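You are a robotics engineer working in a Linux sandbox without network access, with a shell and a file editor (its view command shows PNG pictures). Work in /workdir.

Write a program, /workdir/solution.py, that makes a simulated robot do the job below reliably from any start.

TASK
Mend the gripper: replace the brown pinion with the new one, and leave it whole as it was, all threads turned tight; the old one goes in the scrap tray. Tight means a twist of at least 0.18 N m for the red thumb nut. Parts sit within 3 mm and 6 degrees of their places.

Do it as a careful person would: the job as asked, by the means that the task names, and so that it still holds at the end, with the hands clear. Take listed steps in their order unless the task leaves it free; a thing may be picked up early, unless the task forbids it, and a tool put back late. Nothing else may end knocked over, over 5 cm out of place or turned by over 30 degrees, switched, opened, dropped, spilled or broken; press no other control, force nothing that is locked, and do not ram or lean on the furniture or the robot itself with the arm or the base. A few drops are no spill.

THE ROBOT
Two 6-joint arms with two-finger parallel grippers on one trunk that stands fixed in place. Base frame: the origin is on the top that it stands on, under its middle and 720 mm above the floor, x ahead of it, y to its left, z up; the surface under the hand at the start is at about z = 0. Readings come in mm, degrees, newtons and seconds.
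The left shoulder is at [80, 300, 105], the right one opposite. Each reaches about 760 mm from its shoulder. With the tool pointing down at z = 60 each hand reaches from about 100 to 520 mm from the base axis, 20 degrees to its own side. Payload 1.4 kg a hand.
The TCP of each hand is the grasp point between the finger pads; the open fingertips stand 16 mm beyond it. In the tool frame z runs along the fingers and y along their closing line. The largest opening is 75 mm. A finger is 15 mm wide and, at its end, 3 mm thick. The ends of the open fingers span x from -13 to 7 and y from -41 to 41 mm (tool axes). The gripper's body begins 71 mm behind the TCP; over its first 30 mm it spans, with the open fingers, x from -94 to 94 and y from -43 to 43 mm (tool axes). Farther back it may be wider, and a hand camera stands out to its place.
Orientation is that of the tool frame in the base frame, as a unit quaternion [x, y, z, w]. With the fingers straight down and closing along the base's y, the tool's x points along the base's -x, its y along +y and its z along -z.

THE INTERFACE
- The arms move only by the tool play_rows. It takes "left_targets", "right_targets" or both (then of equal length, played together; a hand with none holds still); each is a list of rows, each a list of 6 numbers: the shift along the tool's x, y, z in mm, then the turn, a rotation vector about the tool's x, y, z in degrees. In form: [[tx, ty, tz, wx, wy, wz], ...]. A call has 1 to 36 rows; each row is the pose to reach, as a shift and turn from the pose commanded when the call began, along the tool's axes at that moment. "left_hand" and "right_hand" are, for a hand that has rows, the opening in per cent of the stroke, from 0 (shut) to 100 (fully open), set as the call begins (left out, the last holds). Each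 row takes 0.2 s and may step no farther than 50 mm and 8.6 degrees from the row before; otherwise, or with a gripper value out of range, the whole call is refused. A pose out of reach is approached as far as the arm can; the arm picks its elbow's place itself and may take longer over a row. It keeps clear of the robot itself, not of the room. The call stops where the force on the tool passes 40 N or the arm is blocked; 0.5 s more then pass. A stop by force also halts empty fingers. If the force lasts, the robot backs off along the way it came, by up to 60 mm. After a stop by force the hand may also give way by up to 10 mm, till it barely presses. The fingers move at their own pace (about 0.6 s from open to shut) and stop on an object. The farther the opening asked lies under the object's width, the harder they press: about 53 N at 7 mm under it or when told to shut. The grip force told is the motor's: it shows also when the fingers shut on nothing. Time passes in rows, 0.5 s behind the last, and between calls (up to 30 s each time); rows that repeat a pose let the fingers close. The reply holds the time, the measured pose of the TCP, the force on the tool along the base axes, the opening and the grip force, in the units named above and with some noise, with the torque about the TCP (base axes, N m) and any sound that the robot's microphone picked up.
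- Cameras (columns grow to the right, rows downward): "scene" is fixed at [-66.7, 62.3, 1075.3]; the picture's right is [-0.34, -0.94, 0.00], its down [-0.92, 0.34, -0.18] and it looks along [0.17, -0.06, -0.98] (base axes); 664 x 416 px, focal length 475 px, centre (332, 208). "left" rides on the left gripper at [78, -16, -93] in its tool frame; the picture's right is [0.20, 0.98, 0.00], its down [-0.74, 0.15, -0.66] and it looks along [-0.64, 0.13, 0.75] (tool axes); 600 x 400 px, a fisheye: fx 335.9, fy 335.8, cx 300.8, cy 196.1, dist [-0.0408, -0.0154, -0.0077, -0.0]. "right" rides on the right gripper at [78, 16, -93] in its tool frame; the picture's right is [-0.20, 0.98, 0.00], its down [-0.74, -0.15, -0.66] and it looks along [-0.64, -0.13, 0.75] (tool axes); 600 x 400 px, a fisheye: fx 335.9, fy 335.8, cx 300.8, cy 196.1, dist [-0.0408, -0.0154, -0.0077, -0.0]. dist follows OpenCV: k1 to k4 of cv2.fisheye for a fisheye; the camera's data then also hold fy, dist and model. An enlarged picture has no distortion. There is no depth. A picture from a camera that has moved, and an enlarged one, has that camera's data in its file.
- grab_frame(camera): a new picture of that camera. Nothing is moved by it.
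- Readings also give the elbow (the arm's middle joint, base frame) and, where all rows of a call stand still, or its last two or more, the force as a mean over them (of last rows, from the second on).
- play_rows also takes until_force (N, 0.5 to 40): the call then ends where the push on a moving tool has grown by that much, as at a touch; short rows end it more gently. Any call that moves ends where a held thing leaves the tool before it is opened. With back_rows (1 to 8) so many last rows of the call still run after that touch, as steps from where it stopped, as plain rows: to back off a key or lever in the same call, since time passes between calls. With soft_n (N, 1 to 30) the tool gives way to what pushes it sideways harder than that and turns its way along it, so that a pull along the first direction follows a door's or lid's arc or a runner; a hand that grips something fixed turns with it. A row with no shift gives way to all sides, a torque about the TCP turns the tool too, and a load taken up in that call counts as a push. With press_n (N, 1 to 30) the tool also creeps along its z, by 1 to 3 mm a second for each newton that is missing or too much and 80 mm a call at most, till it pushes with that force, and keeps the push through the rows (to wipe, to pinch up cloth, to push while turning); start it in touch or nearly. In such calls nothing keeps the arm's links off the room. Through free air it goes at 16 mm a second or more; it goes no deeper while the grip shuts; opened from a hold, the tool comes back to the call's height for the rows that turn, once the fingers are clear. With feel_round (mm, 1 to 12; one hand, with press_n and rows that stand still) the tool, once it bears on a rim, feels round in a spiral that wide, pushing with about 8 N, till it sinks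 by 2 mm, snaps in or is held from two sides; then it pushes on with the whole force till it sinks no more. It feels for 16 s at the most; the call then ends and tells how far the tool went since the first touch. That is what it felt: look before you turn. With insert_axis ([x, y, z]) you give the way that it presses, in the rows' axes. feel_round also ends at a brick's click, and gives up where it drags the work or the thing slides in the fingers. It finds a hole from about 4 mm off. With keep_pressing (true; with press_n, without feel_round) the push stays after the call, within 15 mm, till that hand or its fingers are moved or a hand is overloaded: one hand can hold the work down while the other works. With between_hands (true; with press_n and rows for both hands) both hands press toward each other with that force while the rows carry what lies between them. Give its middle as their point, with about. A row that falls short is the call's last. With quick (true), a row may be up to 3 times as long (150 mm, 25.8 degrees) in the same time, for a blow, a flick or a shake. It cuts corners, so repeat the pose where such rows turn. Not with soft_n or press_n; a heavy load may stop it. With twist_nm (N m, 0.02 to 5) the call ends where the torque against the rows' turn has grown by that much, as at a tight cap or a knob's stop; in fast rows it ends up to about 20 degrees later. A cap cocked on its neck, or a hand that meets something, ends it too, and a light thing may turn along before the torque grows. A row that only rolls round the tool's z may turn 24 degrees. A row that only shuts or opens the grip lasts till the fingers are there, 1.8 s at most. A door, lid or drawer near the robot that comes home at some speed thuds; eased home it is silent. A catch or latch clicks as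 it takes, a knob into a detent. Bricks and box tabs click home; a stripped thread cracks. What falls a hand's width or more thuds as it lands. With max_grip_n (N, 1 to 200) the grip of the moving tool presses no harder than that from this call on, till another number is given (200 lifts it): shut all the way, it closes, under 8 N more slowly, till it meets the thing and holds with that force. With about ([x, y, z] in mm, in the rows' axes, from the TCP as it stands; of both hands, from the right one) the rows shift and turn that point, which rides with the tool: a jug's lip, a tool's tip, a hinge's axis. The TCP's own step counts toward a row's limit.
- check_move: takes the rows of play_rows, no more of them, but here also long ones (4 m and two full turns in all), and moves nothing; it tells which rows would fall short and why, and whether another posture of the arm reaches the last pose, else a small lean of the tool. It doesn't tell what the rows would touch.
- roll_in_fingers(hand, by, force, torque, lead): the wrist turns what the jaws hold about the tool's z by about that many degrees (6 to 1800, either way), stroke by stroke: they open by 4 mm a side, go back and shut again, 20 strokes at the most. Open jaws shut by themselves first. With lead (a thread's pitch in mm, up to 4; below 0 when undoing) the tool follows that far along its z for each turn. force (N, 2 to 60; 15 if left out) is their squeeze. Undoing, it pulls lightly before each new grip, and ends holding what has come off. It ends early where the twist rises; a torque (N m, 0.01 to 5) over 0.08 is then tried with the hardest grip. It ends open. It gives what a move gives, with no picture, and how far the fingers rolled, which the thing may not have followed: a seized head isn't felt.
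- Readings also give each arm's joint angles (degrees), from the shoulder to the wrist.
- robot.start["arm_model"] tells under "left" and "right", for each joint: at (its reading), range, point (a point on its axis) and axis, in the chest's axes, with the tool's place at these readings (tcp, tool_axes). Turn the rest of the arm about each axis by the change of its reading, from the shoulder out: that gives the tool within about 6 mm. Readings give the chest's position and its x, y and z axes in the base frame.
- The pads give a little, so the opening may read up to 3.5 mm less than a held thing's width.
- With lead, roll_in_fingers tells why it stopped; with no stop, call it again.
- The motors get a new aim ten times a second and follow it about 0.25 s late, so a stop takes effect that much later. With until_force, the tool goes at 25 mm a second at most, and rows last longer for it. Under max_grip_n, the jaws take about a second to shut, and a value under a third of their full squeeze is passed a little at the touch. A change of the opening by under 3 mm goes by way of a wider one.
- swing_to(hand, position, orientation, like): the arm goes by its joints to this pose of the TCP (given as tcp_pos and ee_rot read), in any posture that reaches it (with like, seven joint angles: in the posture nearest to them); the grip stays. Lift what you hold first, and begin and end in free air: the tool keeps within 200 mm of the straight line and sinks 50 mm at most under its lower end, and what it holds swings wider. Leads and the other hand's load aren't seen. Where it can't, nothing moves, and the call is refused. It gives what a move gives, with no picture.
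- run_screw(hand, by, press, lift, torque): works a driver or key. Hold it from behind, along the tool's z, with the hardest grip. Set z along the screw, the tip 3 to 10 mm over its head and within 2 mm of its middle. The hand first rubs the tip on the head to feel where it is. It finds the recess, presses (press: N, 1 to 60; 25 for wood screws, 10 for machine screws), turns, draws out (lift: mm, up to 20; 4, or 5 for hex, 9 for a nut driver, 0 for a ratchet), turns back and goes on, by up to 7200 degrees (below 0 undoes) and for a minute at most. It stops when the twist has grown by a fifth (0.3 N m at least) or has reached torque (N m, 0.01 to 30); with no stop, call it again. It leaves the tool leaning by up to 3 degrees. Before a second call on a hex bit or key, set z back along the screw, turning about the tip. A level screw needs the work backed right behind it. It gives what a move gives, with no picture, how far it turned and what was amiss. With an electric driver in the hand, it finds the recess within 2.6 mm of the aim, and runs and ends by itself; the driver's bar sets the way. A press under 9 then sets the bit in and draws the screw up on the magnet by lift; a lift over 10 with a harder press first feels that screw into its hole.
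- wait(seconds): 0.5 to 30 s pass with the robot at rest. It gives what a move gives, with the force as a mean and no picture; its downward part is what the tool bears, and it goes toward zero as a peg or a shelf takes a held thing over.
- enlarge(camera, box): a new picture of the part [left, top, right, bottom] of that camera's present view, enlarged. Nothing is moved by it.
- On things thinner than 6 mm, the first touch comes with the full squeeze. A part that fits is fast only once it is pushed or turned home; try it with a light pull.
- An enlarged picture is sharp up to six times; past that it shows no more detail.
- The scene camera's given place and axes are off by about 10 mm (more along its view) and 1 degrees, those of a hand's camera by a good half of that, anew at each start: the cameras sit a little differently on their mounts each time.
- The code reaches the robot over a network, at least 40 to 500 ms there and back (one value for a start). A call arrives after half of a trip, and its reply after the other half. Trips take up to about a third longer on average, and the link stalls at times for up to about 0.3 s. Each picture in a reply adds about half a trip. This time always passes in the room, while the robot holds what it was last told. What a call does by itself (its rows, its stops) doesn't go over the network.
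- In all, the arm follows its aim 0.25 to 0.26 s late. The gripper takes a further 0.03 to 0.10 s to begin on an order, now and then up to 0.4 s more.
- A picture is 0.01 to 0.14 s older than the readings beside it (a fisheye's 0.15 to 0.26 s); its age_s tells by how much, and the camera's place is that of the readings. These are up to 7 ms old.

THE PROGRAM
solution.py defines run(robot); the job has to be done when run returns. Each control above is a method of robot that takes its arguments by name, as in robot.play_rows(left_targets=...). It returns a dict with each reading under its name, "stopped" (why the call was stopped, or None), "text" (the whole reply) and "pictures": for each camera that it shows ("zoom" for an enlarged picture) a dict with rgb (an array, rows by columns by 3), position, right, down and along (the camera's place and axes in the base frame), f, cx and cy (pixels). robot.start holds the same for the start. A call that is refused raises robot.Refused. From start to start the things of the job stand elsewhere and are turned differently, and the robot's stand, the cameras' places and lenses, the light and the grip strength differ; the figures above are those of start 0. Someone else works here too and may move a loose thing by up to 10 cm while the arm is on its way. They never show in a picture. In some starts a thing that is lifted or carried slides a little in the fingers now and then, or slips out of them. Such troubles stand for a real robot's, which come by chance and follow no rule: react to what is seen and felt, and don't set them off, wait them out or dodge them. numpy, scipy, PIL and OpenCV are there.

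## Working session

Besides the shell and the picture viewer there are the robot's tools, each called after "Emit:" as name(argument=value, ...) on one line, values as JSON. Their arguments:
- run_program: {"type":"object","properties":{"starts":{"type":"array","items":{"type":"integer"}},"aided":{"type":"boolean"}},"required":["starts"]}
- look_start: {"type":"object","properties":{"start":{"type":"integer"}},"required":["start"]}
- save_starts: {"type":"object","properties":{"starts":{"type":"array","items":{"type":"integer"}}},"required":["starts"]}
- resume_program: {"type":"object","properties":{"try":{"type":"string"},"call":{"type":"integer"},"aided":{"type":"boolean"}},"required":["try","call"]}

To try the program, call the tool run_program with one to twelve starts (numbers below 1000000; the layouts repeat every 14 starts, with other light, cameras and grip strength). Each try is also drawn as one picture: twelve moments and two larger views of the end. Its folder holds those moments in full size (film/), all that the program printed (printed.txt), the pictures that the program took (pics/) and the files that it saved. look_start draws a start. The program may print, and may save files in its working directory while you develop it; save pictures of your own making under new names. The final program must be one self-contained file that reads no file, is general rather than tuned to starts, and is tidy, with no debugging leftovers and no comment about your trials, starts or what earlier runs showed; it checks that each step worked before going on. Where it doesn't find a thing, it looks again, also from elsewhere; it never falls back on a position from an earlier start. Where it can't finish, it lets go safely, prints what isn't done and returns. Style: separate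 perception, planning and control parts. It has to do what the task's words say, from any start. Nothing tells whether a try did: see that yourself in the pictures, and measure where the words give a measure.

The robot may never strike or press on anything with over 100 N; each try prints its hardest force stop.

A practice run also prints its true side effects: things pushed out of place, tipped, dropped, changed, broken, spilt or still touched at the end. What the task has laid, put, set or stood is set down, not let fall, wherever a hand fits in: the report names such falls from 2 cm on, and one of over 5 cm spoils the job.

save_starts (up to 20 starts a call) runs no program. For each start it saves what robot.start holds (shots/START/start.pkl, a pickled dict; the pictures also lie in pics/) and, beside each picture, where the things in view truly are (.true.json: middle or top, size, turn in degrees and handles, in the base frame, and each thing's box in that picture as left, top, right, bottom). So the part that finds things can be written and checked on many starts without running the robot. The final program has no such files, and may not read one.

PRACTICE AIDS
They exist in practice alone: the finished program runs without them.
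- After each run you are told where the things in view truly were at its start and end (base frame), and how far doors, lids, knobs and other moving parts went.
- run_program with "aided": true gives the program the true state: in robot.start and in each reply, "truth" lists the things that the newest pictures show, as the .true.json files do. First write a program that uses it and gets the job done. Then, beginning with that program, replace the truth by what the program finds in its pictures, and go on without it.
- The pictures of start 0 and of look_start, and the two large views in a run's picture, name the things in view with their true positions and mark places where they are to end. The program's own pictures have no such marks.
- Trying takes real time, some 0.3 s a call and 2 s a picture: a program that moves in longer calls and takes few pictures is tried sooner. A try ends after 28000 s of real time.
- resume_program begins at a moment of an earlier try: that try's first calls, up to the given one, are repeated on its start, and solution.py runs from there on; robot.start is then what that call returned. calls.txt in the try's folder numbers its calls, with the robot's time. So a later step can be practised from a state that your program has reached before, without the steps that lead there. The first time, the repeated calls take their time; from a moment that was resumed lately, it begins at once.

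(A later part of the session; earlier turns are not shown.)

```bash
cd /workdir && cat src/j_screwing.py && diff -r /tmp/src_042 src | head -300
```

```text
from i_handling import *  # DEV


# =============================================================================
# Control: the thumb nuts
# =============================================================================

class Screwer:
    """Turns a nut by strokes of the whole hand round the nut's axis."""

    THREAD = 6.0        # the nut is free this high over its seat; it rises by 1 mm a turn
    LOWEST = 92.4       # height of the tool at which the fingertips clear the jaws
    OPENING = 38.0
    LIGHT, FIRM = 3.0, 27.0     # N on the nut: to keep it on its thread, and the gripper from turning along
    SLANT = 0.3         # of the firm push, so that it aims between the gripper's feet
    TIGHT = 0.31        # N m as read, of which up to 0.1 is the joints' friction
    SQUARE = (45, 10, 70, -15, 30)      # headings, from outward, at which the hand presses evenly

    def __init__(self, handler, nut):
        self.handler, self.nut = handler, nut
        self.arm, self.eye, self.site = handler.arm, handler.eye, handler.site
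        self.low = self.high = None     # the headings between which the hand can turn
        self.rise = 0.0                 # of the nut over its seat
        self.offset = np.eye(4)         # of the hand from the nut's axis, while it holds the nut off centre

    @property
    def axis(self):
        return (self.site.body.pose @ self.nut.seat)[:3, 3]

    @property
    def heading(self):
        bearing = self.arm.chain.bearing(self.axis)
        return bearing + wrap(heading_of(self.arm.tool) - bearing)

    @property
    def push(self):
        return self.FIRM * (self.site.body.pose[:3, :3] @ (-self.SLANT * np.sign(self.nut.seat[0, 3]), 0, -1))

    def tool_at(self, heading, lift=0.0):
        x, y, z = self.axis
        z += max(self.LOWEST - COVER_TOP, NUT.grips[0][2, 3] + self.rise)
        return hand_at(x, y, z + lift, heading) @ self.offset

    def set_rise(self, rise):
        self.rise = float(np.clip(rise, 0, self.THREAD))
        self.nut.fitted = flat(z=self.rise) @ self.nut.seat

    def measure(self):
        """See where the gripper stands, and how high the nut over its seat; None if they don't show."""
        if self.eye.track_body(self.nut) and self.eye.measure_fitted(self.nut):
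            return self.nut.fitted[2, 3] - COVER_TOP
        return None

    def heights(self):
        """Yields the nut's height as seen from over it, then from further off, since one view may mislead."""
        self.handler.approach_seat(self.nut)
        shown = False
        for turn in (None, 0, 60, -60):
            if turn is not None and not self.handler.look_down_on(self.site.body, turn, 160):
                continue
            height = self.measure()
            if height is not None:
                shown = True
                yield height
        if not shown:
            raise Setback("the nut doesn't show on its stud")

    def find_sweep(self):
        self.low, self.high = self.handler.planner.sweep_of(self.axis, self.LOWEST, self.push)
        note('   sweep', self.low, self.high, 'bearing %.0f' % self.arm.chain.bearing(self.axis))  # DEV
        if self.high - self.low < NUT.period:
            raise Setback("the hand has no room to turn the nut")

    def surround(self):
        """Bring the open fingers down round the nut."""
        self.set_rise(next(self.heights()))
        if self.arm.gap_to(self.tool_at(self.heading)) > self.handler.HOVER + 15:
            self.handler.approach_seat(self.nut)
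        self.find_sweep()
        self.arm.move(self.tool_at(self.heading, 12), 10)
        self.arm.move(self.tool_at(self.heading), 4)

    def arc(self, angle, step, lift=0.0, hop=0.0):
        """Joint readings for a turn of the hand round the nut that ends higher by lift, and is so by hop on the way."""
        path, start = [self.arm.joints], self.heading
        count = int(abs(angle) / step) + 1
        for share in np.arange(1, count + 1) / count:
            height = lift * share + hop * min(5 * share, 1, 5 * (1 - share))
            path.append(self.arm.joints_for(self.tool_at(start + angle * share, height), path[-1]))
            if path[-1] is None:
                raise Setback("a pose was out of reach")
        return path[1:]

    def take_hold(self, heading, force=30, look=False):
        """Open, go round to a heading and grip the nut again."""
        arm = self.arm
        if arm.opening < self.OPENING - 3:
            arm.grip(self.OPENING)
        self.offset = np.eye(4)
        if look:
            self.eye.track_body(self.nut)
        angle = heading - self.heading
        arm.follow(self.arc(angle, 14, hop=3 * (abs(angle) > 60)), quick=True)    # with more room over the jaws
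        note('   hold', difference(self.tool_at(self.heading), arm.tool))  # DEV
        if arm.gap_to(self.tool_at(self.heading)) > 10:
            raise Setback("the fingers caught on the gripper")
        arm.settle(self.tool_at(self.heading), across=1.0, height=1.2, turn=1.0, tries=2)
        if not arm.shut_on(NUT.width, force):
            raise Setback("the fingers missed the nut")

    def stroke(self, angle):
        """Turn the held nut anticlockwise by an angle."""
        arm = self.arm
        path = self.arc(angle, 12, np.clip(self.rise + angle / 360, 0, self.THREAD) - self.rise)
        aims = [aim + arm.lean_on(joints, np.array([0, 0, -self.LIGHT])) for joints, aim in zip(path, arm.leads(path))]
        arm.play_aims(aims + aims[-1:], free=False, quick=True)
        self.set_rise(self.rise + angle / 360)
        note('   stroke %.0f rise %.2f' % (angle, self.rise), difference(self.tool_at(self.heading), arm.tool), 'w %.1f tw %.2f' % (arm.opening, arm.twist), 't', arm.reply['time'], tstr(arm.robot.truth))  # DEV

    def run(self, turns):
        """Turn the nut anticlockwise, in strokes of whole lobes, and keep hold of it."""
        lobes, most = round(abs(turns) * 360 / NUT.period), int((self.high - self.low) / NUT.period)
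        count = int(np.ceil(lobes / most))
        for number in range(count):
            angle = np.sign(turns) * NUT.period * ((lobes + number) // count)
            self.take_hold((self.low + self.high - angle) / 2, look=number % 3 == 0)
            self.stroke(angle)

    def follow_body(self, unseen):
        """See the gripper, which may have turned along with the nut by up to an angle; whether it showed."""
        body, last = self.site.body, self.site.body.pose
        for share in (0, 0.5, 1):
            body.pose = swivel(self.axis, share * unseen) @ last
            if self.eye.track_body(self.nut, fresh=share == 0):
                return True
        body.pose = last
        return False

    def press_round(self, steps, twists):
        """Turn the held nut in steps while pressing the gripper onto the bench over its feet, and list each twist.

        It ends early where the gripper turns along, and says so.
        """
        arm, body, axis = self.arm, self.site.body, self.axis
        start, joints, stood, turned, seen, dragged = arm.tool, arm.joints, body.pose, 0.0, 0.0, False
        for number, step in enumerate(steps):
            turned, last = turned + step, joints
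            joints = arm.joints_for(swivel(start[:3, 3], turned) @ start, last)
            if joints is None:
                raise Setback("a pose was out of reach")
            lead = arm.friction * np.clip((joints - last) / 0.1, -1, 1)
            press = arm.lean_on(joints, self.push)
            if number == 0:
                arm.play_aims([last + press * share for share in (0.25, 0.5, 0.75, 1)], free=False)
            arm.play_aims([joints + lead + press] * 2, free=False)
            note('   press %.0f twist %.2f j6 lead %.2f' % (turned, arm.twist, arm.aim[5] - arm.joints[5]), arm.force, arm.reply[arm.side + '_ft_torque'], difference(start, arm.tool)[:5], tstr(arm.robot.truth))  # DEV
            twists.append(arm.twist)
            if number % 2 == 1 and self.follow_body(turned - seen):
                seen, dragged = turned, bool(yaw_of(inverse(stood) @ body.pose) * np.sign(step) > 4)
                if dragged:
                    note('   DRAGGED %.1f' % yaw_of(inverse(stood) @ body.pose))  # DEV
                    break
        arm.play_aims([arm.aim + (arm.joints - arm.aim) * share for share in (0.3, 0.6, 0.85, 1)], free=False)
        body.pose = swivel(axis, yaw_of(inverse(stood) @ body.pose)) @ stood    # a bent arm sees only turns rightly
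        return dragged

    # ---- off

    def loosen(self):
        """Turn a nut that may be tight by one lobe."""
        bearing = self.arm.chain.bearing(self.axis)
        self.set_rise(0)
        for heading in (self.heading - 20, *(bearing + turn - NUT.period for turn in self.SQUARE)):
            self.take_hold(np.clip(heading, self.low, self.high - NUT.period), 60)
            if not self.press_round([NUT.period / 4] * 4, []):
                return self.set_rise(NUT.period / 360)
        raise Setback("the nut doesn't come loose")

    def unscrew(self):
        """Run the nut off its stud and lift it."""
        self.nut.twist = 0.0
        self.surround()
        if self.rise < 3.5:
            self.loosen()
        self.run(self.THREAD - self.rise + 0.2)
        for _ in range(8):
            if self.comes_off():
                return
            self.run(0.6)
        raise Setback("the nut doesn't come off")

    def comes_off(self):
        """Lift the nut a little, and further only if the gripper stays behind."""
        arm, nut, body = self.arm, self.nut, self.site.body
        start, before = arm.tool, body.pose
        self.handler.take(nut)
        for lift in (4, 6, 8):
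            if arm.tool[2, 3] - start[2, 3] < 3:
                arm.move(pose((0, 0, lift)) @ start, 1.5, free=False)
        lifted = arm.tool[2, 3] - start[2, 3]
        stays = self.eye.track_body() and self.axis[2] - (before @ nut.seat)[2, 3] < 1.5
        note('   lifted %.1f' % lifted, stays, tstr(arm.robot.truth))  # DEV
        if not stays or lifted < 2.5:
            arm.move(start, 1.5, free=False)
            body.pose, nut.in_hand = before, None
            self.set_rise(self.THREAD)
            return False
        arm.move(pose((0, 0, 14)) @ start, 4)
        self.handler.check_held(nut)
        return True

    # ---- on

    def start(self):
        """Set the held nut on its stud and screw it on."""
        nut = self.nut
        turn = yaw_of(inverse(nut.seat) @ self.handler.choose_grip(nut) @ nut.in_hand)
        self.handler.lower_into(nut, flat(z=self.THREAD) @ nut.seat @ flat(yaw=turn))
        nut.in_hand, nut.twist = None, 0.0
        self.set_rise(self.THREAD)
        self.find_sweep()
        self.offset = inverse(self.tool_at(self.heading)) @ self.arm.tool
        self.stroke(self.low - self.heading)
        self.screw_down(0.8)

    def resume(self):
        """Go on with a nut that is on its stud, at a height that is only seen."""
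        if self.nut.twist >= self.TIGHT:
            return self.confirm()
        self.surround()
        self.screw_down(2.5)

    def screw_down(self, sure):
        """Run the nut down to where it is sure to be free still, and turn it tight."""
        if self.rise > sure + 0.2:
            self.run(sure - self.rise)
        self.tighten()
        self.arm.grip(self.OPENING + 4)
        self.handler.rise(self.LOWEST + 25, 5)
        self.confirm()

    def confirm(self):
        """See that the nut, now tight, is down on its seat; else take it off again."""
        nut = self.nut
        nut.done = nut.twist > self.TIGHT - 0.07 and any(height < 3 for height in self.heights())
        if nut.done:
            nut.fitted = nut.seat @ flat(yaw=yaw_of(inverse(nut.seat) @ nut.fitted))
            print(f"A thumb nut is turned tight, with a twist of {nut.twist:.2f} N m as read.")
        else:
            self.unscrew()

    def tighten(self):
        """Turn on stroke by stroke till the twist is reached, or the gripper keeps turning along."""
        spare, bearing = max(self.high - self.low - 170, 0), self.arm.chain.bearing(self.axis)
        first, last = self.high - 0.3 * spare, self.low + 0.7 * spare
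        nut, drags, seated = self.nut, 0, False
        for _ in range(int(1700 / (first - last)) + len(self.SQUARE)):
            self.take_hold(np.clip(bearing + self.SQUARE[drags], last + 40, first) if seated else first, 60, look=True)
            angle, twists = self.heading - last, [0.0, 0.0]
            dragged = self.press_round(self.winding(angle, twists), twists)
            twist = self.lasting(twists)
            nut.twist, drags, seated = max(nut.twist, twist), drags + dragged, dragged or twist > 0.2
            self.set_rise(0 if seated else self.rise - angle / 360)
            if nut.twist >= self.TIGHT or drags == len(self.SQUARE):
                break

    def winding(self, angle, twists):
        """Clockwise steps by up to an angle: short ones once the twists rise, and one past tight."""
        while angle > 2.5 and self.lasting(twists[:-1]) < self.TIGHT:
            step = min(3.5 if max(twists[-2:]) > 0.13 or len(twists) < 4 else 12, angle)
            angle -= step
            yield -step

    @staticmethod
    def lasting(twists):
        """The most twist that was read over several steps running."""
        return max((max(np.mean(three), min(three[1:]) - 0.02) for three in zip(twists, twists[1:], twists[2:])),
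                   default=0.0)
diff -r /tmp/src_042/i_handling.py src/i_handling.py
505c505,508
<         if np.linalg.norm(off[:2]) < 6 and -5 < off[2] < (10 if part.kind is NUT else 4) and np.abs(off[3:5]).max() < 8:
---
>         if part.kind is NUT:
>             if np.linalg.norm(off[:2]) < 8 and -9 < off[2] < 12 and np.abs(off[3:5]).max() < (14 if was_in else 8):
>                 part.pose, part.fitted = None, part.seat @ flat(0, 0, np.clip(off[2], 0, 6), off[5])
>         elif np.linalg.norm(off[:2]) < 6 and -5 < off[2] < 4 and np.abs(off[3:5]).max() < 8:
diff -r /tmp/src_042/j_screwing.py src/j_screwing.py
49,50c49,65
<         """See where the gripper stands, and how high the nut over its seat."""
<         if not (self.eye.track_body(self.nut) and self.eye.measure_fitted(self.nut)):
---
>         """See where the gripper stands, and how high the nut over its seat; None if they don't show."""
>         if self.eye.track_body(self.nut) and self.eye.measure_fitted(self.nut):
>             return self.nut.fitted[2, 3] - COVER_TOP
>         return None
> 
>     def heights(self):
>         """Yields the nut's height as seen from over it, then from further off, since one view may mislead."""
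>         self.handler.approach_seat(self.nut)
>         shown = False
>         for turn in (None, 0, 60, -60):
>             if turn is not None and not self.handler.look_down_on(self.site.body, turn, 160):
>                 continue
>             height = self.measure()
>             if height is not None:
>                 shown = True
>                 yield height
>         if not shown:
52d66
<         return self.nut.fitted[2, 3] - COVER_TOP
62,63c76,78
<         self.handler.approach_seat(self.nut)
<         self.set_rise(self.measure())
---
>         self.set_rise(next(self.heights()))
>         if self.arm.gap_to(self.tool_at(self.heading)) > self.handler.HOVER + 15:
>             self.handler.approach_seat(self.nut)
230,231c245
<         self.handler.approach_seat(nut)
<         nut.done = nut.twist > self.TIGHT - 0.07 and self.measure() < 2.5
---
>         nut.done = nut.twist > self.TIGHT - 0.07 and any(height < 3 for height in self.heights())
232a247
>             nut.fitted = nut.seat @ flat(yaw=yaw_of(inverse(nut.seat) @ nut.fitted))
diff -r /tmp/src_042/k_job.py src/k_job.py
150a151,157
>     def whole(self):
>         return all(part.fitted is not None for part in (self.site.cover, *self.site.nuts))
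> 
>     def displaced(self):
>         home, body = self.site.home, self.site.body.pose
>         return home is not None and (distance(home, body) > 32 or abs(yaw_of(inverse(home) @ body)) > 18)
> 
182,184c189,190
<         if not steps and site.home is not None:
<             if distance(site.home, site.body.pose) > 32 or abs(yaw_of(inverse(site.home) @ site.body.pose)) > 18:
<                 steps.append(("put the gripper back in its place", self.put_back, site.body))
---
>         if not steps and self.displaced():
>             steps.append(("put the gripper back in its place", self.put_back, site.body))
199c205
<             if thing.kind is NUT and all(part.fitted is not None for part in (site.cover, *site.nuts)):
---
>             if thing.kind is NUT and self.whole():
223c229
<         """Put down what is still held, and take the hand out of the way."""
---
>         """Put down what is still held, stand the gripper back if it is whole, and take the hand out of the way."""
228c234,241
<         for attempt in (self.handler.get_clear, empty_hand, self.handler.go_aloft):
---
>         def stand_back():
>             if self.whole() and self.displaced():
>                 try:
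>                     self.put_back(self.site.body)
>                 finally:
>                     self.handler.get_clear()
> 
>         for attempt in (self.handler.get_clear, empty_hand, stand_back, lambda: self.handler.go_aloft()):
231c244
<             except (Setback, self.robot.Refused):
---
>             except (Setback, self.robot.Refused, np.linalg.LinAlgError):
```

```bash
cd /workdir && cat src/i_handling.py
```

```text
from h_looking import *  # DEV


# =============================================================================
# Control: picking, placing and fitting
# =============================================================================

class Handler:
    """What one hand can do with the parts."""

    HOVER = 35.0
    RESTING = np.array([-75.0, -15, 78, 84, 62, 90])
    NUDGES = ((0, 0), (0, 0), (0.8, 0), (-0.8, 0), (0, 0.8), (0, -0.8))

    def __init__(self, arm, site):
        self.arm, self.site = arm, site
        self.eye, self.planner = Eye(arm, site), Planner(arm, site)
        self.sights = []
        self.calibrated = False

    def survey(self):
        """Lift the hand from where it starts and look over its side of the bench."""
        arm = self.arm
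        x, y, z = arm.tool[:3, 3] - 70 * arm.chain.outward(arm.tool[:3, 3])
        arm.move(hand_at(x, y, z + 12, heading_of(arm.tool)))
        self.sights = self.eye.sweep()

    def calibrate(self, thing):
        """Learn the errors of arm and camera from the fingers, and from a thing seen from several sides."""
        arm, eye = self.arm, self.eye
        views, misses, fingers_known = [(0, 170), (0, 125), (-55, 130), (55, 130)], 0, False
        again = False
        while views:
            joints = self.planner.viewpoint(thing, *views[0])
            if joints is not None:
                self.travel(joints)
                if not fingers_known and eye.check_fingers(arm.FULL_OPENING):
                    fingers_known = True
                    eye.check_fingers(26)
                    arm.grip(arm.FULL_OPENING)
                again = eye.close_look(thing, 14 if again else 30, again)
                if not again and misses < 4:
                    misses += 1
                    self.search(thing)
                    continue
                self.calibrated |= again and fingers_known
            views.pop(0)
        note('cal', arm.calibration.state, 'friction', arm.friction)  # DEV
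        if not self.calibrated:
            raise Setback(f"the {thing.name} and the fingers don't show clearly")

    def travel(self, goal, opening=None):
        """Go over all obstacles to these joint readings."""
        if goal is None:
            raise Setback("a pose was out of reach")
        for stop in self.planner.route(goal, max(self.arm.opening, opening or 0)):
            self.arm.swing(stop, opening=opening)
            opening = None

    def rise(self, height, step=8.0):
        """Go straight up to this height, as far as the wrist allows without leaning."""
        tool = self.arm.tool
        for lift in np.arange(height - tool[2, 3], 0, -5):
            if self.chain_allows(pose((0, 0, lift)) @ tool):
                return self.arm.move(pose((0, 0, lift)) @ tool, step, free=False)

    def chain_allows(self, tool, margin=2.5):
        return self.arm.chain.within_limits(self.arm.joints_for(tool, self.arm.joints), margin)

    def lift_clear(self, tool, height, radius=np.inf):
        """Go to a tool pose at another height, or as high in any pose; if the robot is in the way, make room first."""
        arm, planner = self.arm, self.planner
        for _ in range(3):
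            joints = planner.raised(tool, height, radius)
            if joints is not None and planner.passable(planner.route(joints, arm.opening)):
                return self.travel(joints)
            if planner.passable([planner.shrugged(height)]):
                return arm.swing(planner.shrugged(height))
            position = arm.tool[:3, 3]
            shift = np.clip(np.mean(planner.COMFORT) - arm.chain.radius(position), -50, 50)
            arm.swing(arm.joints_for(pose(shift * arm.chain.outward(position) + (0, 0, 15)) @ arm.tool, arm.joints))
        raise Setback("the hand can't get clear")

    def go_aloft(self):
        """Leave for the height from which the bench is surveyed."""
        x, y, z = self.arm.tool[:3, 3]
        if z < 220:
            self.lift_clear(hand_at(x, y, 0, self.arm.chain.bearing((x, y))), 230, 190)

    def retire(self):
        """Get the arm out of the other one's way."""
        if np.abs(self.arm.joints - self.RESTING).max() > 5:
            self.go_aloft()
            self.arm.swing(np.array([self.arm.joints[0], *self.eye.HIGH_UP]))
            self.arm.swing(np.array([self.RESTING[0], *self.eye.HIGH_UP]))
            self.arm.swing(self.RESTING)

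    def look_down_on(self, thing, turn=0, height=150):
        """Go to where the camera has a thing's place before it, if the arm can."""
        joints = self.planner.viewpoint(thing, turn, height + thing.pose[2, 3])
        if joints is not None:
            self.travel(joints, None if self.site.held else 65)
        return joints is not None

    def outlooks(self, thing):
        """Yields sights: from here, then from over a thing's last place, then from all round."""
        eye = self.eye
        yield [eye.whole()]
        for turn, height in ((0, 190), (70, 170), (-70, 170)):
            if thing.pose is not None and self.look_down_on(thing, turn, height):
                yield [eye.whole()]
        for stance, bearings in ((eye.HIGH_UP, (35, 0, -35, -70, -105, -140)),
                                 (eye.OTHER_WAY, (-70, -35, 0, 35, 70, 95))):
            self.go_aloft()
            sights = eye.sweep(stance, bearings)
            self.site.map_bench(sights, 0 if self.calibrated else self.site.DOUBT)
            yield sights

    def search(self, thing):
        """Find a thing that isn't where it was: standing, or, if it is a part, lying anyhow."""
        site, last, checked = self.site, thing.pose, []
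        for sights in self.outlooks(thing):
            found = site.spot(thing, sights)
            if found is not None and (thing.seat is None or last is None):
                if thing is site.body and last is not None and distance(found, last) > 20:
                    site.home = None
                thing.pose = found
                return
            places = [found]
            if thing.seat is not None and last is not None:
                places += [Traces(site, thing, sight.view, sight.camera, sight.screen).place(last, 260)
                           for sight in sights]
            for place in places:
                if place is not None and sum(distance(place, other) < 25 for other in checked) < 2:
                    thing.pose = place
                    if self.look_down_on(thing, 60 * (len(checked) % 2)):
                        if self.eye.close_look(thing, 30):
                            return
                    elif place is found and site.spot(thing, sights, self.eye.SURE - 0.05) is not None:
                        return
                    thing.pose = last
                    checked.append(place)
        raise Setback(f"the {thing.name} is nowhere to be seen")

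    def approach(self, thing, plan):
        """Hover over the tool pose that plan() gives on a thing with an opening, and see the thing from there."""
        for _ in range(5):
            grip, opening = plan()
            before = thing.pose
            self.travel(self.planner.hover(thing.pose @ grip, self.HOVER), opening)
            if not self.eye.close_look(thing):
                self.search(thing)
            elif distance(before, thing.pose) < 10 and angle_between(before, thing.pose) < 24:
                return
        raise Setback(f"the {thing.name} can't be pinned down")

    def choose_grip(self, part):
        """Settle the grip with which the hand takes a part out of the gripper, or puts it in."""
        body, opening = self.site.body, part.kind.opening
        options = [(0.2 * rank * (part.kind is JAW), body.pose @ part.seat @ grip, opening, grip)
                   for rank, grip in enumerate(part.kind.grips)]
        grip = self.planner.choose(options, self.HOVER, body)
        if grip is None:
            raise Setback(f"the {part.name}'s seat is out of reach")
        part.grip = grip
        return grip

    def approach_seat(self, part):
        """Hover over a part in the gripper, ready to grip it."""
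        self.approach(self.site.body, lambda: (part.seat @ self.choose_grip(part), part.kind.opening))

    def close_on(self, part, tool, width):
        """From the hover, grip a part where it has that width."""
        arm, before, near = self.arm, self.arm.opening, tool @ flat(z=-15)
        arm.move(near, 10)
        if arm.gap_to(near) > 10:
            raise Setback(f"something is in the way to the {part.name}")
        arm.settle(near, across=0.9, height=2, turn=0.8, tries=3)
        arm.move(tool, 4, free=False)
        if arm.gap_to(tool) > 4:    # the fingertips may have met the ground
            tool = pose((0, 0, 2)) @ tool
            arm.move(near, 5, free=False)
            arm.move(tool, 4, free=False)
            if arm.gap_to(tool) > 5:
                raise Setback(f"the fingers don't get round the {part.name}")
        arm.settle(tool, across=1.6, height=0.9, turn=1.5, tries=2)
        note('   close_on', difference(tool, arm.tool))  # DEV
        if not arm.shut_on(width):
            missed = arm.opening
            arm.grip(before)
            raise Setback(f"the fingers shut to {missed:.0f} mm on the {part.name}")

    def take(self, part):
        """The part now goes with the hand."""
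        part.in_hand = inverse(self.arm.tool) @ self.site.pose_of(part)
        part.pose, part.fitted, part.width, part.tries = None, None, self.arm.opening, 0

    def check_held(self, part):
        if not (self.arm.holds(part.width) and self.eye.measure_held(part)):
            raise Setback(f"the {part.name} doesn't sit right in the fingers")

    def holds_well(self, part):
        """Whether the part sits in the fingers so that it can go into the gripper."""
        for grip in (part.grip, *part.kind.grips):
            tool = self.site.body.pose @ part.seat @ grip
            for turn in part.kind.turns:
                in_hand = part.in_hand @ flat(yaw=turn)
                if (angle_between(in_hand, inverse(grip)) < 11 and np.linalg.norm(six(in_hand @ grip)[:3]) < 7
                        and self.planner.reachable(tool, self.HOVER, part.kind.opening)):
                    part.in_hand = in_hand
                    return True
        return False

    def pull_out(self, part):
        """Lift a part out of the gripper."""
        site, arm = self.site, self.arm
        self.approach_seat(part)
        if not self.eye.measure_fitted(part):
            part.fitted = part.seat
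        self.close_on(part, site.pose_of(part) @ part.grip, part.kind.width)
        self.take(part)
        start = arm.tool
        for lift in np.arange(5, part.kind.catches[0] + 9, 5):
            arm.move(pose((0, 0, lift)) @ start, 2.5, free=False)
        self.check_held(part)

    def pick_up(self, part, wanted=None):
        """Lift a loose part: by the wanted grip if it stands free for that, else by any."""
        arm, body, kind, choice = self.arm, self.site.body, part.kind, None

        def plan():
            nonlocal choice
            grip = None if wanted is None else self.planner.usual_grip(part, wanted, self.HOVER)
            choice = grip, kind.width, kind.opening
            if grip is None:
                spare = min(kind.spare, 11)
                options = [(cost, part.pose @ grip, width + spare, (grip, width, width + spare))
                           for cost, grip, width in self.planner.grips_for(part, spare)]
                choice = self.planner.choose(options, self.HOVER, part)
            if choice is None:
                raise OutOfReach(f"the {part.name} is out of reach")
            note('   pick', part.name, 'tilt %.0f lean %.0f slant %.0f width %.0f' % (tilt_of(part.pose), tilt_of(part.pose @ choice[0] @ DOWN), tilt_of(choice[0] @ DOWN), choice[1]), choice[0][:3, 3])  # DEV
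            return choice[0], choice[2]

        self.approach(part, plan)
        self.close_on(part, part.pose @ choice[0], choice[1])
        start, lay, stood = arm.tool, part.pose, body.pose
        self.take(part)
        arm.move(pose((0, 0, 8)) @ start @ flat(z=-12), 6, free=False)
        if distance(lay, stood) < 75 and self.eye.track_body() and body.pose[2, 3] > stood[2, 3] + 4:
            arm.move(start, 2, free=False)
            body.pose, part.pose, part.in_hand = stood, lay, None
            raise Setback(f"the whole gripper comes along with the {part.name}")
        self.check_held(part)

    def shift_body(self, plan):
        """Lift the whole gripper a little by its cover and stand it in the pose that plan() gives, if any."""
        arm, body, cover = self.arm, self.site.body, self.site.cover
        self.approach_seat(cover)
        place = plan()
        if place is None:
            return
        self.close_on(cover, body.pose @ cover.seat @ cover.grip, cover.kind.width)
        arm.shut_on(cover.kind.width, 60)
        start, in_hand = arm.tool, inverse(arm.tool) @ body.pose
        goal = levelled(place) @ inverse(levelled(body.pose)) @ start
        try:
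            for lift in range(4, 27, 4):    # the arm sags under the weight
                arm.move(pose((0, 0, lift)) @ start, 2, free=False)
                if arm.tool[2, 3] - start[2, 3] > 5:
                    break
            arm.move(pose((0, 0, lift)) @ goal, 3, free=False)
            note('   shift', lift, difference(goal, arm.tool), arm.force, tstr(arm.robot.truth))  # DEV
            arm.move(pose((0, 0, 4)) @ goal, 2, free=False)
            arm.move(goal, 1.5, free=False)
        finally:
            body.pose = levelled(arm.tool @ in_hand)
        self.let_go(cover, 12)
        if not self.eye.close_look(body, 40):
            self.search(body)

    def touch_down(self, tool):
        """From the hover, lower what is held till it bears; False if it meets something too early."""
        arm = self.arm
        doubt = min(3 * arm.calibration.height_doubt(arm.joints), 15)
        slack = 2.4 * max(arm.chain.radius(tool[:3, 3]) / 280, 1)     # by which the hand may trail in free air
        arm.move(pose((0, 0, 10 + doubt)) @ tool, 6)
        if arm.gap_to(pose((0, 0, 10 + doubt)) @ tool) > 10:
            return False
        arm.settle(pose((0, 0, 10 + doubt)) @ tool, across=3, height=2, turn=0.7, tries=2)
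        for height in np.arange(3 + doubt, -14 - doubt, -2):
            arm.move(pose((0, 0, height)) @ tool, 2, free=False)
            bearing = arm.tool[2, 3] - tool[2, 3]
            if bearing - height > slack * (1 if bearing < 2.5 else 1.8):
                note('   touch at %.1f doubt %.1f' % (bearing, doubt), arm.force)  # DEV
                return bearing < 5 + doubt
        return False

    def let_go(self, part, margin):
        """Open the fingers by a margin and back off; the caller says where the part now is."""
        arm = self.arm
        arm.grip(min(arm.opening + margin, arm.FULL_OPENING))
        part.in_hand = None
        start = arm.tool
        for gap in (7, 18):
            if self.chain_allows(start @ flat(z=-gap), 1.3):
                arm.move(start @ flat(z=-gap), 4)
        hover = self.planner.hover(start, self.HOVER)
        arm.swing(self.planner.shrugged(start[2, 3] + self.HOVER) if hover is None else hover)

    def put_down(self, part, shared=False):
        """Stand the held part on a free spot of the bench; with shared, on one that both hands reach."""
        refused = []
        while len(refused) < 3:
            place = self.planner.parking(part, refused, shared)
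            self.travel(self.planner.hover(place @ self.planner.stance(part) @ inverse(part.in_hand), 22))
            self.check_held(part)
            tool = place @ self.planner.stance(part) @ inverse(part.in_hand)
            if self.touch_down(tool):
                part.pose = self.arm.tool @ part.in_hand
                part.pose[2, 3] -= apply(part.pose, part.shape.corners)[:, 2].min()
                self.let_go(part, 14)
                if not self.eye.close_look(part):
                    self.search(part)
                return
            refused.append(place)
            self.rise(tool[2, 3] + 40)
        raise Setback(f"the {part.name} finds no footing")

    def scrap(self, part):
        """Lay the held part in the tray."""
        tray, grip = self.site.tray, None

        def plan():
            nonlocal grip
            grips = [(0.3 * abs(lean) + 0.2 * abs(shift), flat(shift, 0, TRAY_FLOOR + 17) @ hand_at(0, 0, 0, yaw, lean))
                     for lean in (0, 10, -10, 20, 30) for shift in (0, 20, -20) for yaw in range(0, 360, 30)]
            options = [(cost, tray.pose @ other, 44, other) for cost, other in grips]
            grip = self.planner.choose(options, self.HOVER + 15, tray)
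            if grip is None:
                raise OutOfReach("the tray is out of reach")
            return pose((0, 0, 15)) @ grip, None

        self.approach(tray, plan)
        self.check_held(part)
        tool = tray.pose @ grip
        tool[2, 3] += TRAY_FLOOR - apply(tool @ part.in_hand, part.shape.corners)[:, 2].min()
        if not self.touch_down(tool):
            raise Setback("the tray's floor isn't where it should be")
        part.pose = flat(z=TRAY_FLOOR) @ levelled(self.arm.tool @ part.in_hand)
        self.let_go(part, 8)
        self.rise(70)
        if not (self.eye.close_look(part) and self.site.in_tray(part.pose[:3, 3], -12)):
            raise Setback(f"the {part.name} doesn't show in the tray")

    def watch(self, part):
        """One picture of both the gripper and the part that is to go in."""
        if not self.eye.track_body():
            raise Setback("the gripper isn't where it was")
        if not self.eye.measure_held(part, fresh=False):
            raise Setback(f"the {part.name} doesn't sit right in the fingers")

    def sink(self, tool):
        """Go down to the pose; whether the hand got there."""
        self.arm.move(tool, 1.2, free=False)
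        note('   sink', difference(tool, self.arm.tool), self.arm.force, tstr(self.arm.robot.truth, ('gripper body', 'new pinion', 'yellow jaw', 'slotted cover', 'red thumb nut')))  # DEV
        return self.arm.tool[2, 3] - tool[2, 3]

    def over_seat(self, part, seat, height, nudge=(0, 0)):
        """The tool's pose that has the held part at a height over a seat in the gripper."""
        return self.site.body.pose @ flat(*nudge, height) @ seat @ inverse(part.in_hand)

    def feel_stud(self, nut, seat, foot):
        """Set the held nut on its stud with the rim round its hole; the height of its foot there."""
        arm, catch = self.arm, nut.kind.catches[0]
        arm.shut_on(nut.width, 60)
        arm.move(self.over_seat(nut, seat, catch + 5), 3)
        self.watch(nut)
        aside = 5.3 * (inverse(self.site.body.pose) @ arm.tool)[:2, 1]
        arm.settle(self.over_seat(nut, seat, catch + 4, aside), foot, across=0.7, height=1, turn=0.8, tries=4)
        for height in np.arange(catch + 1, catch - 8, -1.3):
            if self.sink(self.over_seat(nut, seat, height, aside)) > 2.8:
                return apply(arm.tool, foot)[2]
        raise Setback("the stud can't be felt")

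    def correct_depth(self, part, seat, height):
        """One picture tells depth poorly: shift the held part along the line of sight to a height known by touch."""
        tool = self.arm.tool
        error = height - (inverse(self.site.body.pose @ seat) @ tool @ part.in_hand)[2, 3]
        sight = part.in_hand[:3, 3] - self.arm.calibration.mount()[:3, 3]
        part.in_hand = pose(sight * np.clip(error, -3, 3) / (tool[2, :3] @ sight)) @ part.in_hand
        note('   depth error %.2f' % error)  # DEV

    def pass_catch(self, part, seat, catch):
        """Line the held part up over something that it may catch on, and lower it past."""
        arm, foot, depth = self.arm, part.in_hand[:3, 3], min(catch + 2, 4.5)
        felt = self.feel_stud(part, seat, foot) if part.kind is NUT else None
        for nudge in self.NUDGES:
            if felt is None:
                arm.move(self.over_seat(part, seat, catch + 2), 3, free=catch == part.kind.catches[0])
            else:
                arm.move(pose((0, 0, felt + 2.5 - apply(arm.tool, foot)[2])) @ arm.tool, 1.5, free=False)
            self.watch(part)
            if felt is not None:
                self.correct_depth(part, seat, catch + apply(arm.tool, foot)[2] - felt)
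            arm.settle(self.over_seat(part, seat, catch + 1.5, nudge), part.in_hand[:3, 3],
                       across=0.35, height=0.8, turn=0.45, tries=6)
            note('   settled', difference(self.over_seat(part, seat, catch + 1.5, nudge), arm.tool, part.in_hand[:3, 3]))  # DEV
            sunk = depth - self.sink(self.over_seat(part, seat, catch - depth, nudge))
            note('   sunk %.2f' % sunk, 'felt %.2f' % (felt - apply(arm.tool, foot)[2]) if felt else '')  # DEV
            if sunk > 1.75 if felt is None else apply(arm.tool, foot)[2] < felt - 1.25:
                return
            felt = apply(arm.tool, foot)[2] if felt is None else felt
        raise Setback(f"the {part.name} doesn't go in")

    def check_jaws(self):
        """See, in the last picture, that the jaws that were put in still sit right; any other is to be done again."""
        shifted = [jaw for jaw in self.site.jaws if jaw.done and self.eye.in_view(jaw)
                   and not (self.eye.measure_fitted(jaw) and self.sits_right(jaw, 1.3))]
        for jaw in shifted:
            jaw.done = False
        if shifted:
            raise Setback("a jaw has shifted in the gripper")

    def lower_into(self, part, seat):
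        """Carry the held part over its seat, look at the gripper past it, and bring it down."""
        arm, body, catches = self.arm, self.site.body, part.kind.catches
        aside = pose((0, -62 * np.sign(CAMERA_MOUNT[arm.side][1, 3]) * (part.kind is COVER), 0))
        clear = max(catches[0] + 18, self.site.assembly().corners[:, 2].max() + 8 - seat[2, 3])
        self.approach(body, lambda: (inverse(body.pose) @ self.over_seat(part, seat, clear - self.HOVER) @ aside, None))
        if part.kind is not NUT:
            self.check_jaws()
        self.check_held(part)
        part.tries += 1
        arm.move(self.over_seat(part, seat, catches[0] + 12))
        for catch in catches:
            self.pass_catch(part, seat, catch)
        for height in (*np.arange(catches[-1] - 7, 0, -4), -2):
            if self.sink(self.over_seat(part, seat, height)) > (6 if height > 0 else 3.8):
                raise Setback(f"the {part.name} sticks on its way down")

    def fit_in(self, part):
        """Put the held part in the gripper, let go and see that it sits right."""
        site, seat = self.site, part.seat
        if part.kind is JAW:
            seat = seat @ flat(np.clip(-0.26 * wrap(yaw_of(site.new.fitted), 30), -0.5, 1))
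        self.lower_into(part, seat)
        part.fitted = seat
        self.let_go(part, 7)
        if not (self.eye.track_body(part) and self.eye.measure_fitted(part)):
            raise Setback(f"the {part.name} doesn't show in its seat")
        if not self.sits_right(part):
            raise Setback(f"the {part.name} sits askew")

    @staticmethod
    def sits_right(part, leniency=1.0):
        off = six(inverse(part.seat) @ part.fitted) / leniency
        return np.linalg.norm(off[:2]) < 2.6 and abs(off[2]) < 3 and np.abs(off[3:]).max() < 5

    def get_clear(self):
        """After a setback: let go of what isn't being carried, and back off."""
        arm, held = self.arm, self.site.held
        if held:
            arm.shut_on(held.width)
            if not arm.holds(held.width):
                held.pose, held.in_hand, held = levelled(arm.tool @ held.in_hand), None, None
        if not held and arm.squeeze > 5:
            arm.grip(min(arm.opening + 10, arm.FULL_OPENING))
        start = arm.tool
        if start[2, 3] < 120:
            self.rise(start[2, 3] + 12, 3)
            self.lift_clear(start, max(start[2, 3] + 25, 125 if not held else 0))

    def find_body(self):
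        """See the whole gripper from above, wherever the hand has left it."""
        body, home = self.site.body, self.site.home
        self.look_down_on(body, 0, 170)
        if not self.eye.close_look(body, 25):
            self.search(body)
        self.site.home = home

    def find_again(self, part):
        """Find out where a part that isn't held has got to: into its seat, or anywhere else in any pose."""
        site, eye, body = self.site, self.eye, self.site.body
        last, was_in = site.pose_of(part), part.fitted is not None
        if distance(last, body.pose) < 130:
            part.pose, part.fitted = None, part.seat if was_in else None
            self.look_down_on(body, 0, 170)
            if not eye.close_look(body, 25):
                part.fitted = None if was_in else part.seat
                if not eye.close_look(body, 25):
                    found = site.spot(body, [eye.whole()])
                    body.pose = body.pose if found is None else found
            if was_in or distance(last, body.pose @ part.seat) < 15:
                last = body.pose @ part.seat
        part.pose, part.fitted = last, None
        self.look_down_on(part, 0, 125)
        if not eye.close_look(part, 35):
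            self.search(part)
        for other in site.nuts if part.kind is NUT else ():     # a nut fits either stud
            if other.fitted is None and distance(part.pose, body.pose @ other.seat) < 6:
                part.seat, other.seat = other.seat, part.seat
        off = six(part.kind.nearest(inverse(body.pose @ part.seat) @ part.pose, np.eye(4)))
        note('   found', part.name, part.pose[:3, 3], 'tilt %.0f' % tilt_of(part.pose), 'off seat', off, tstr(self.arm.robot.truth, None))  # DEV
        if part.kind is NUT:
            if np.linalg.norm(off[:2]) < 8 and -9 < off[2] < 12 and np.abs(off[3:5]).max() < (14 if was_in else 8):
                part.pose, part.fitted = None, part.seat @ flat(0, 0, np.clip(off[2], 0, 6), off[5])
        elif np.linalg.norm(off[:2]) < 6 and -5 < off[2] < 4 and np.abs(off[3:5]).max() < 8:
            part.pose, part.fitted = None, part.seat @ unsix(off)
```

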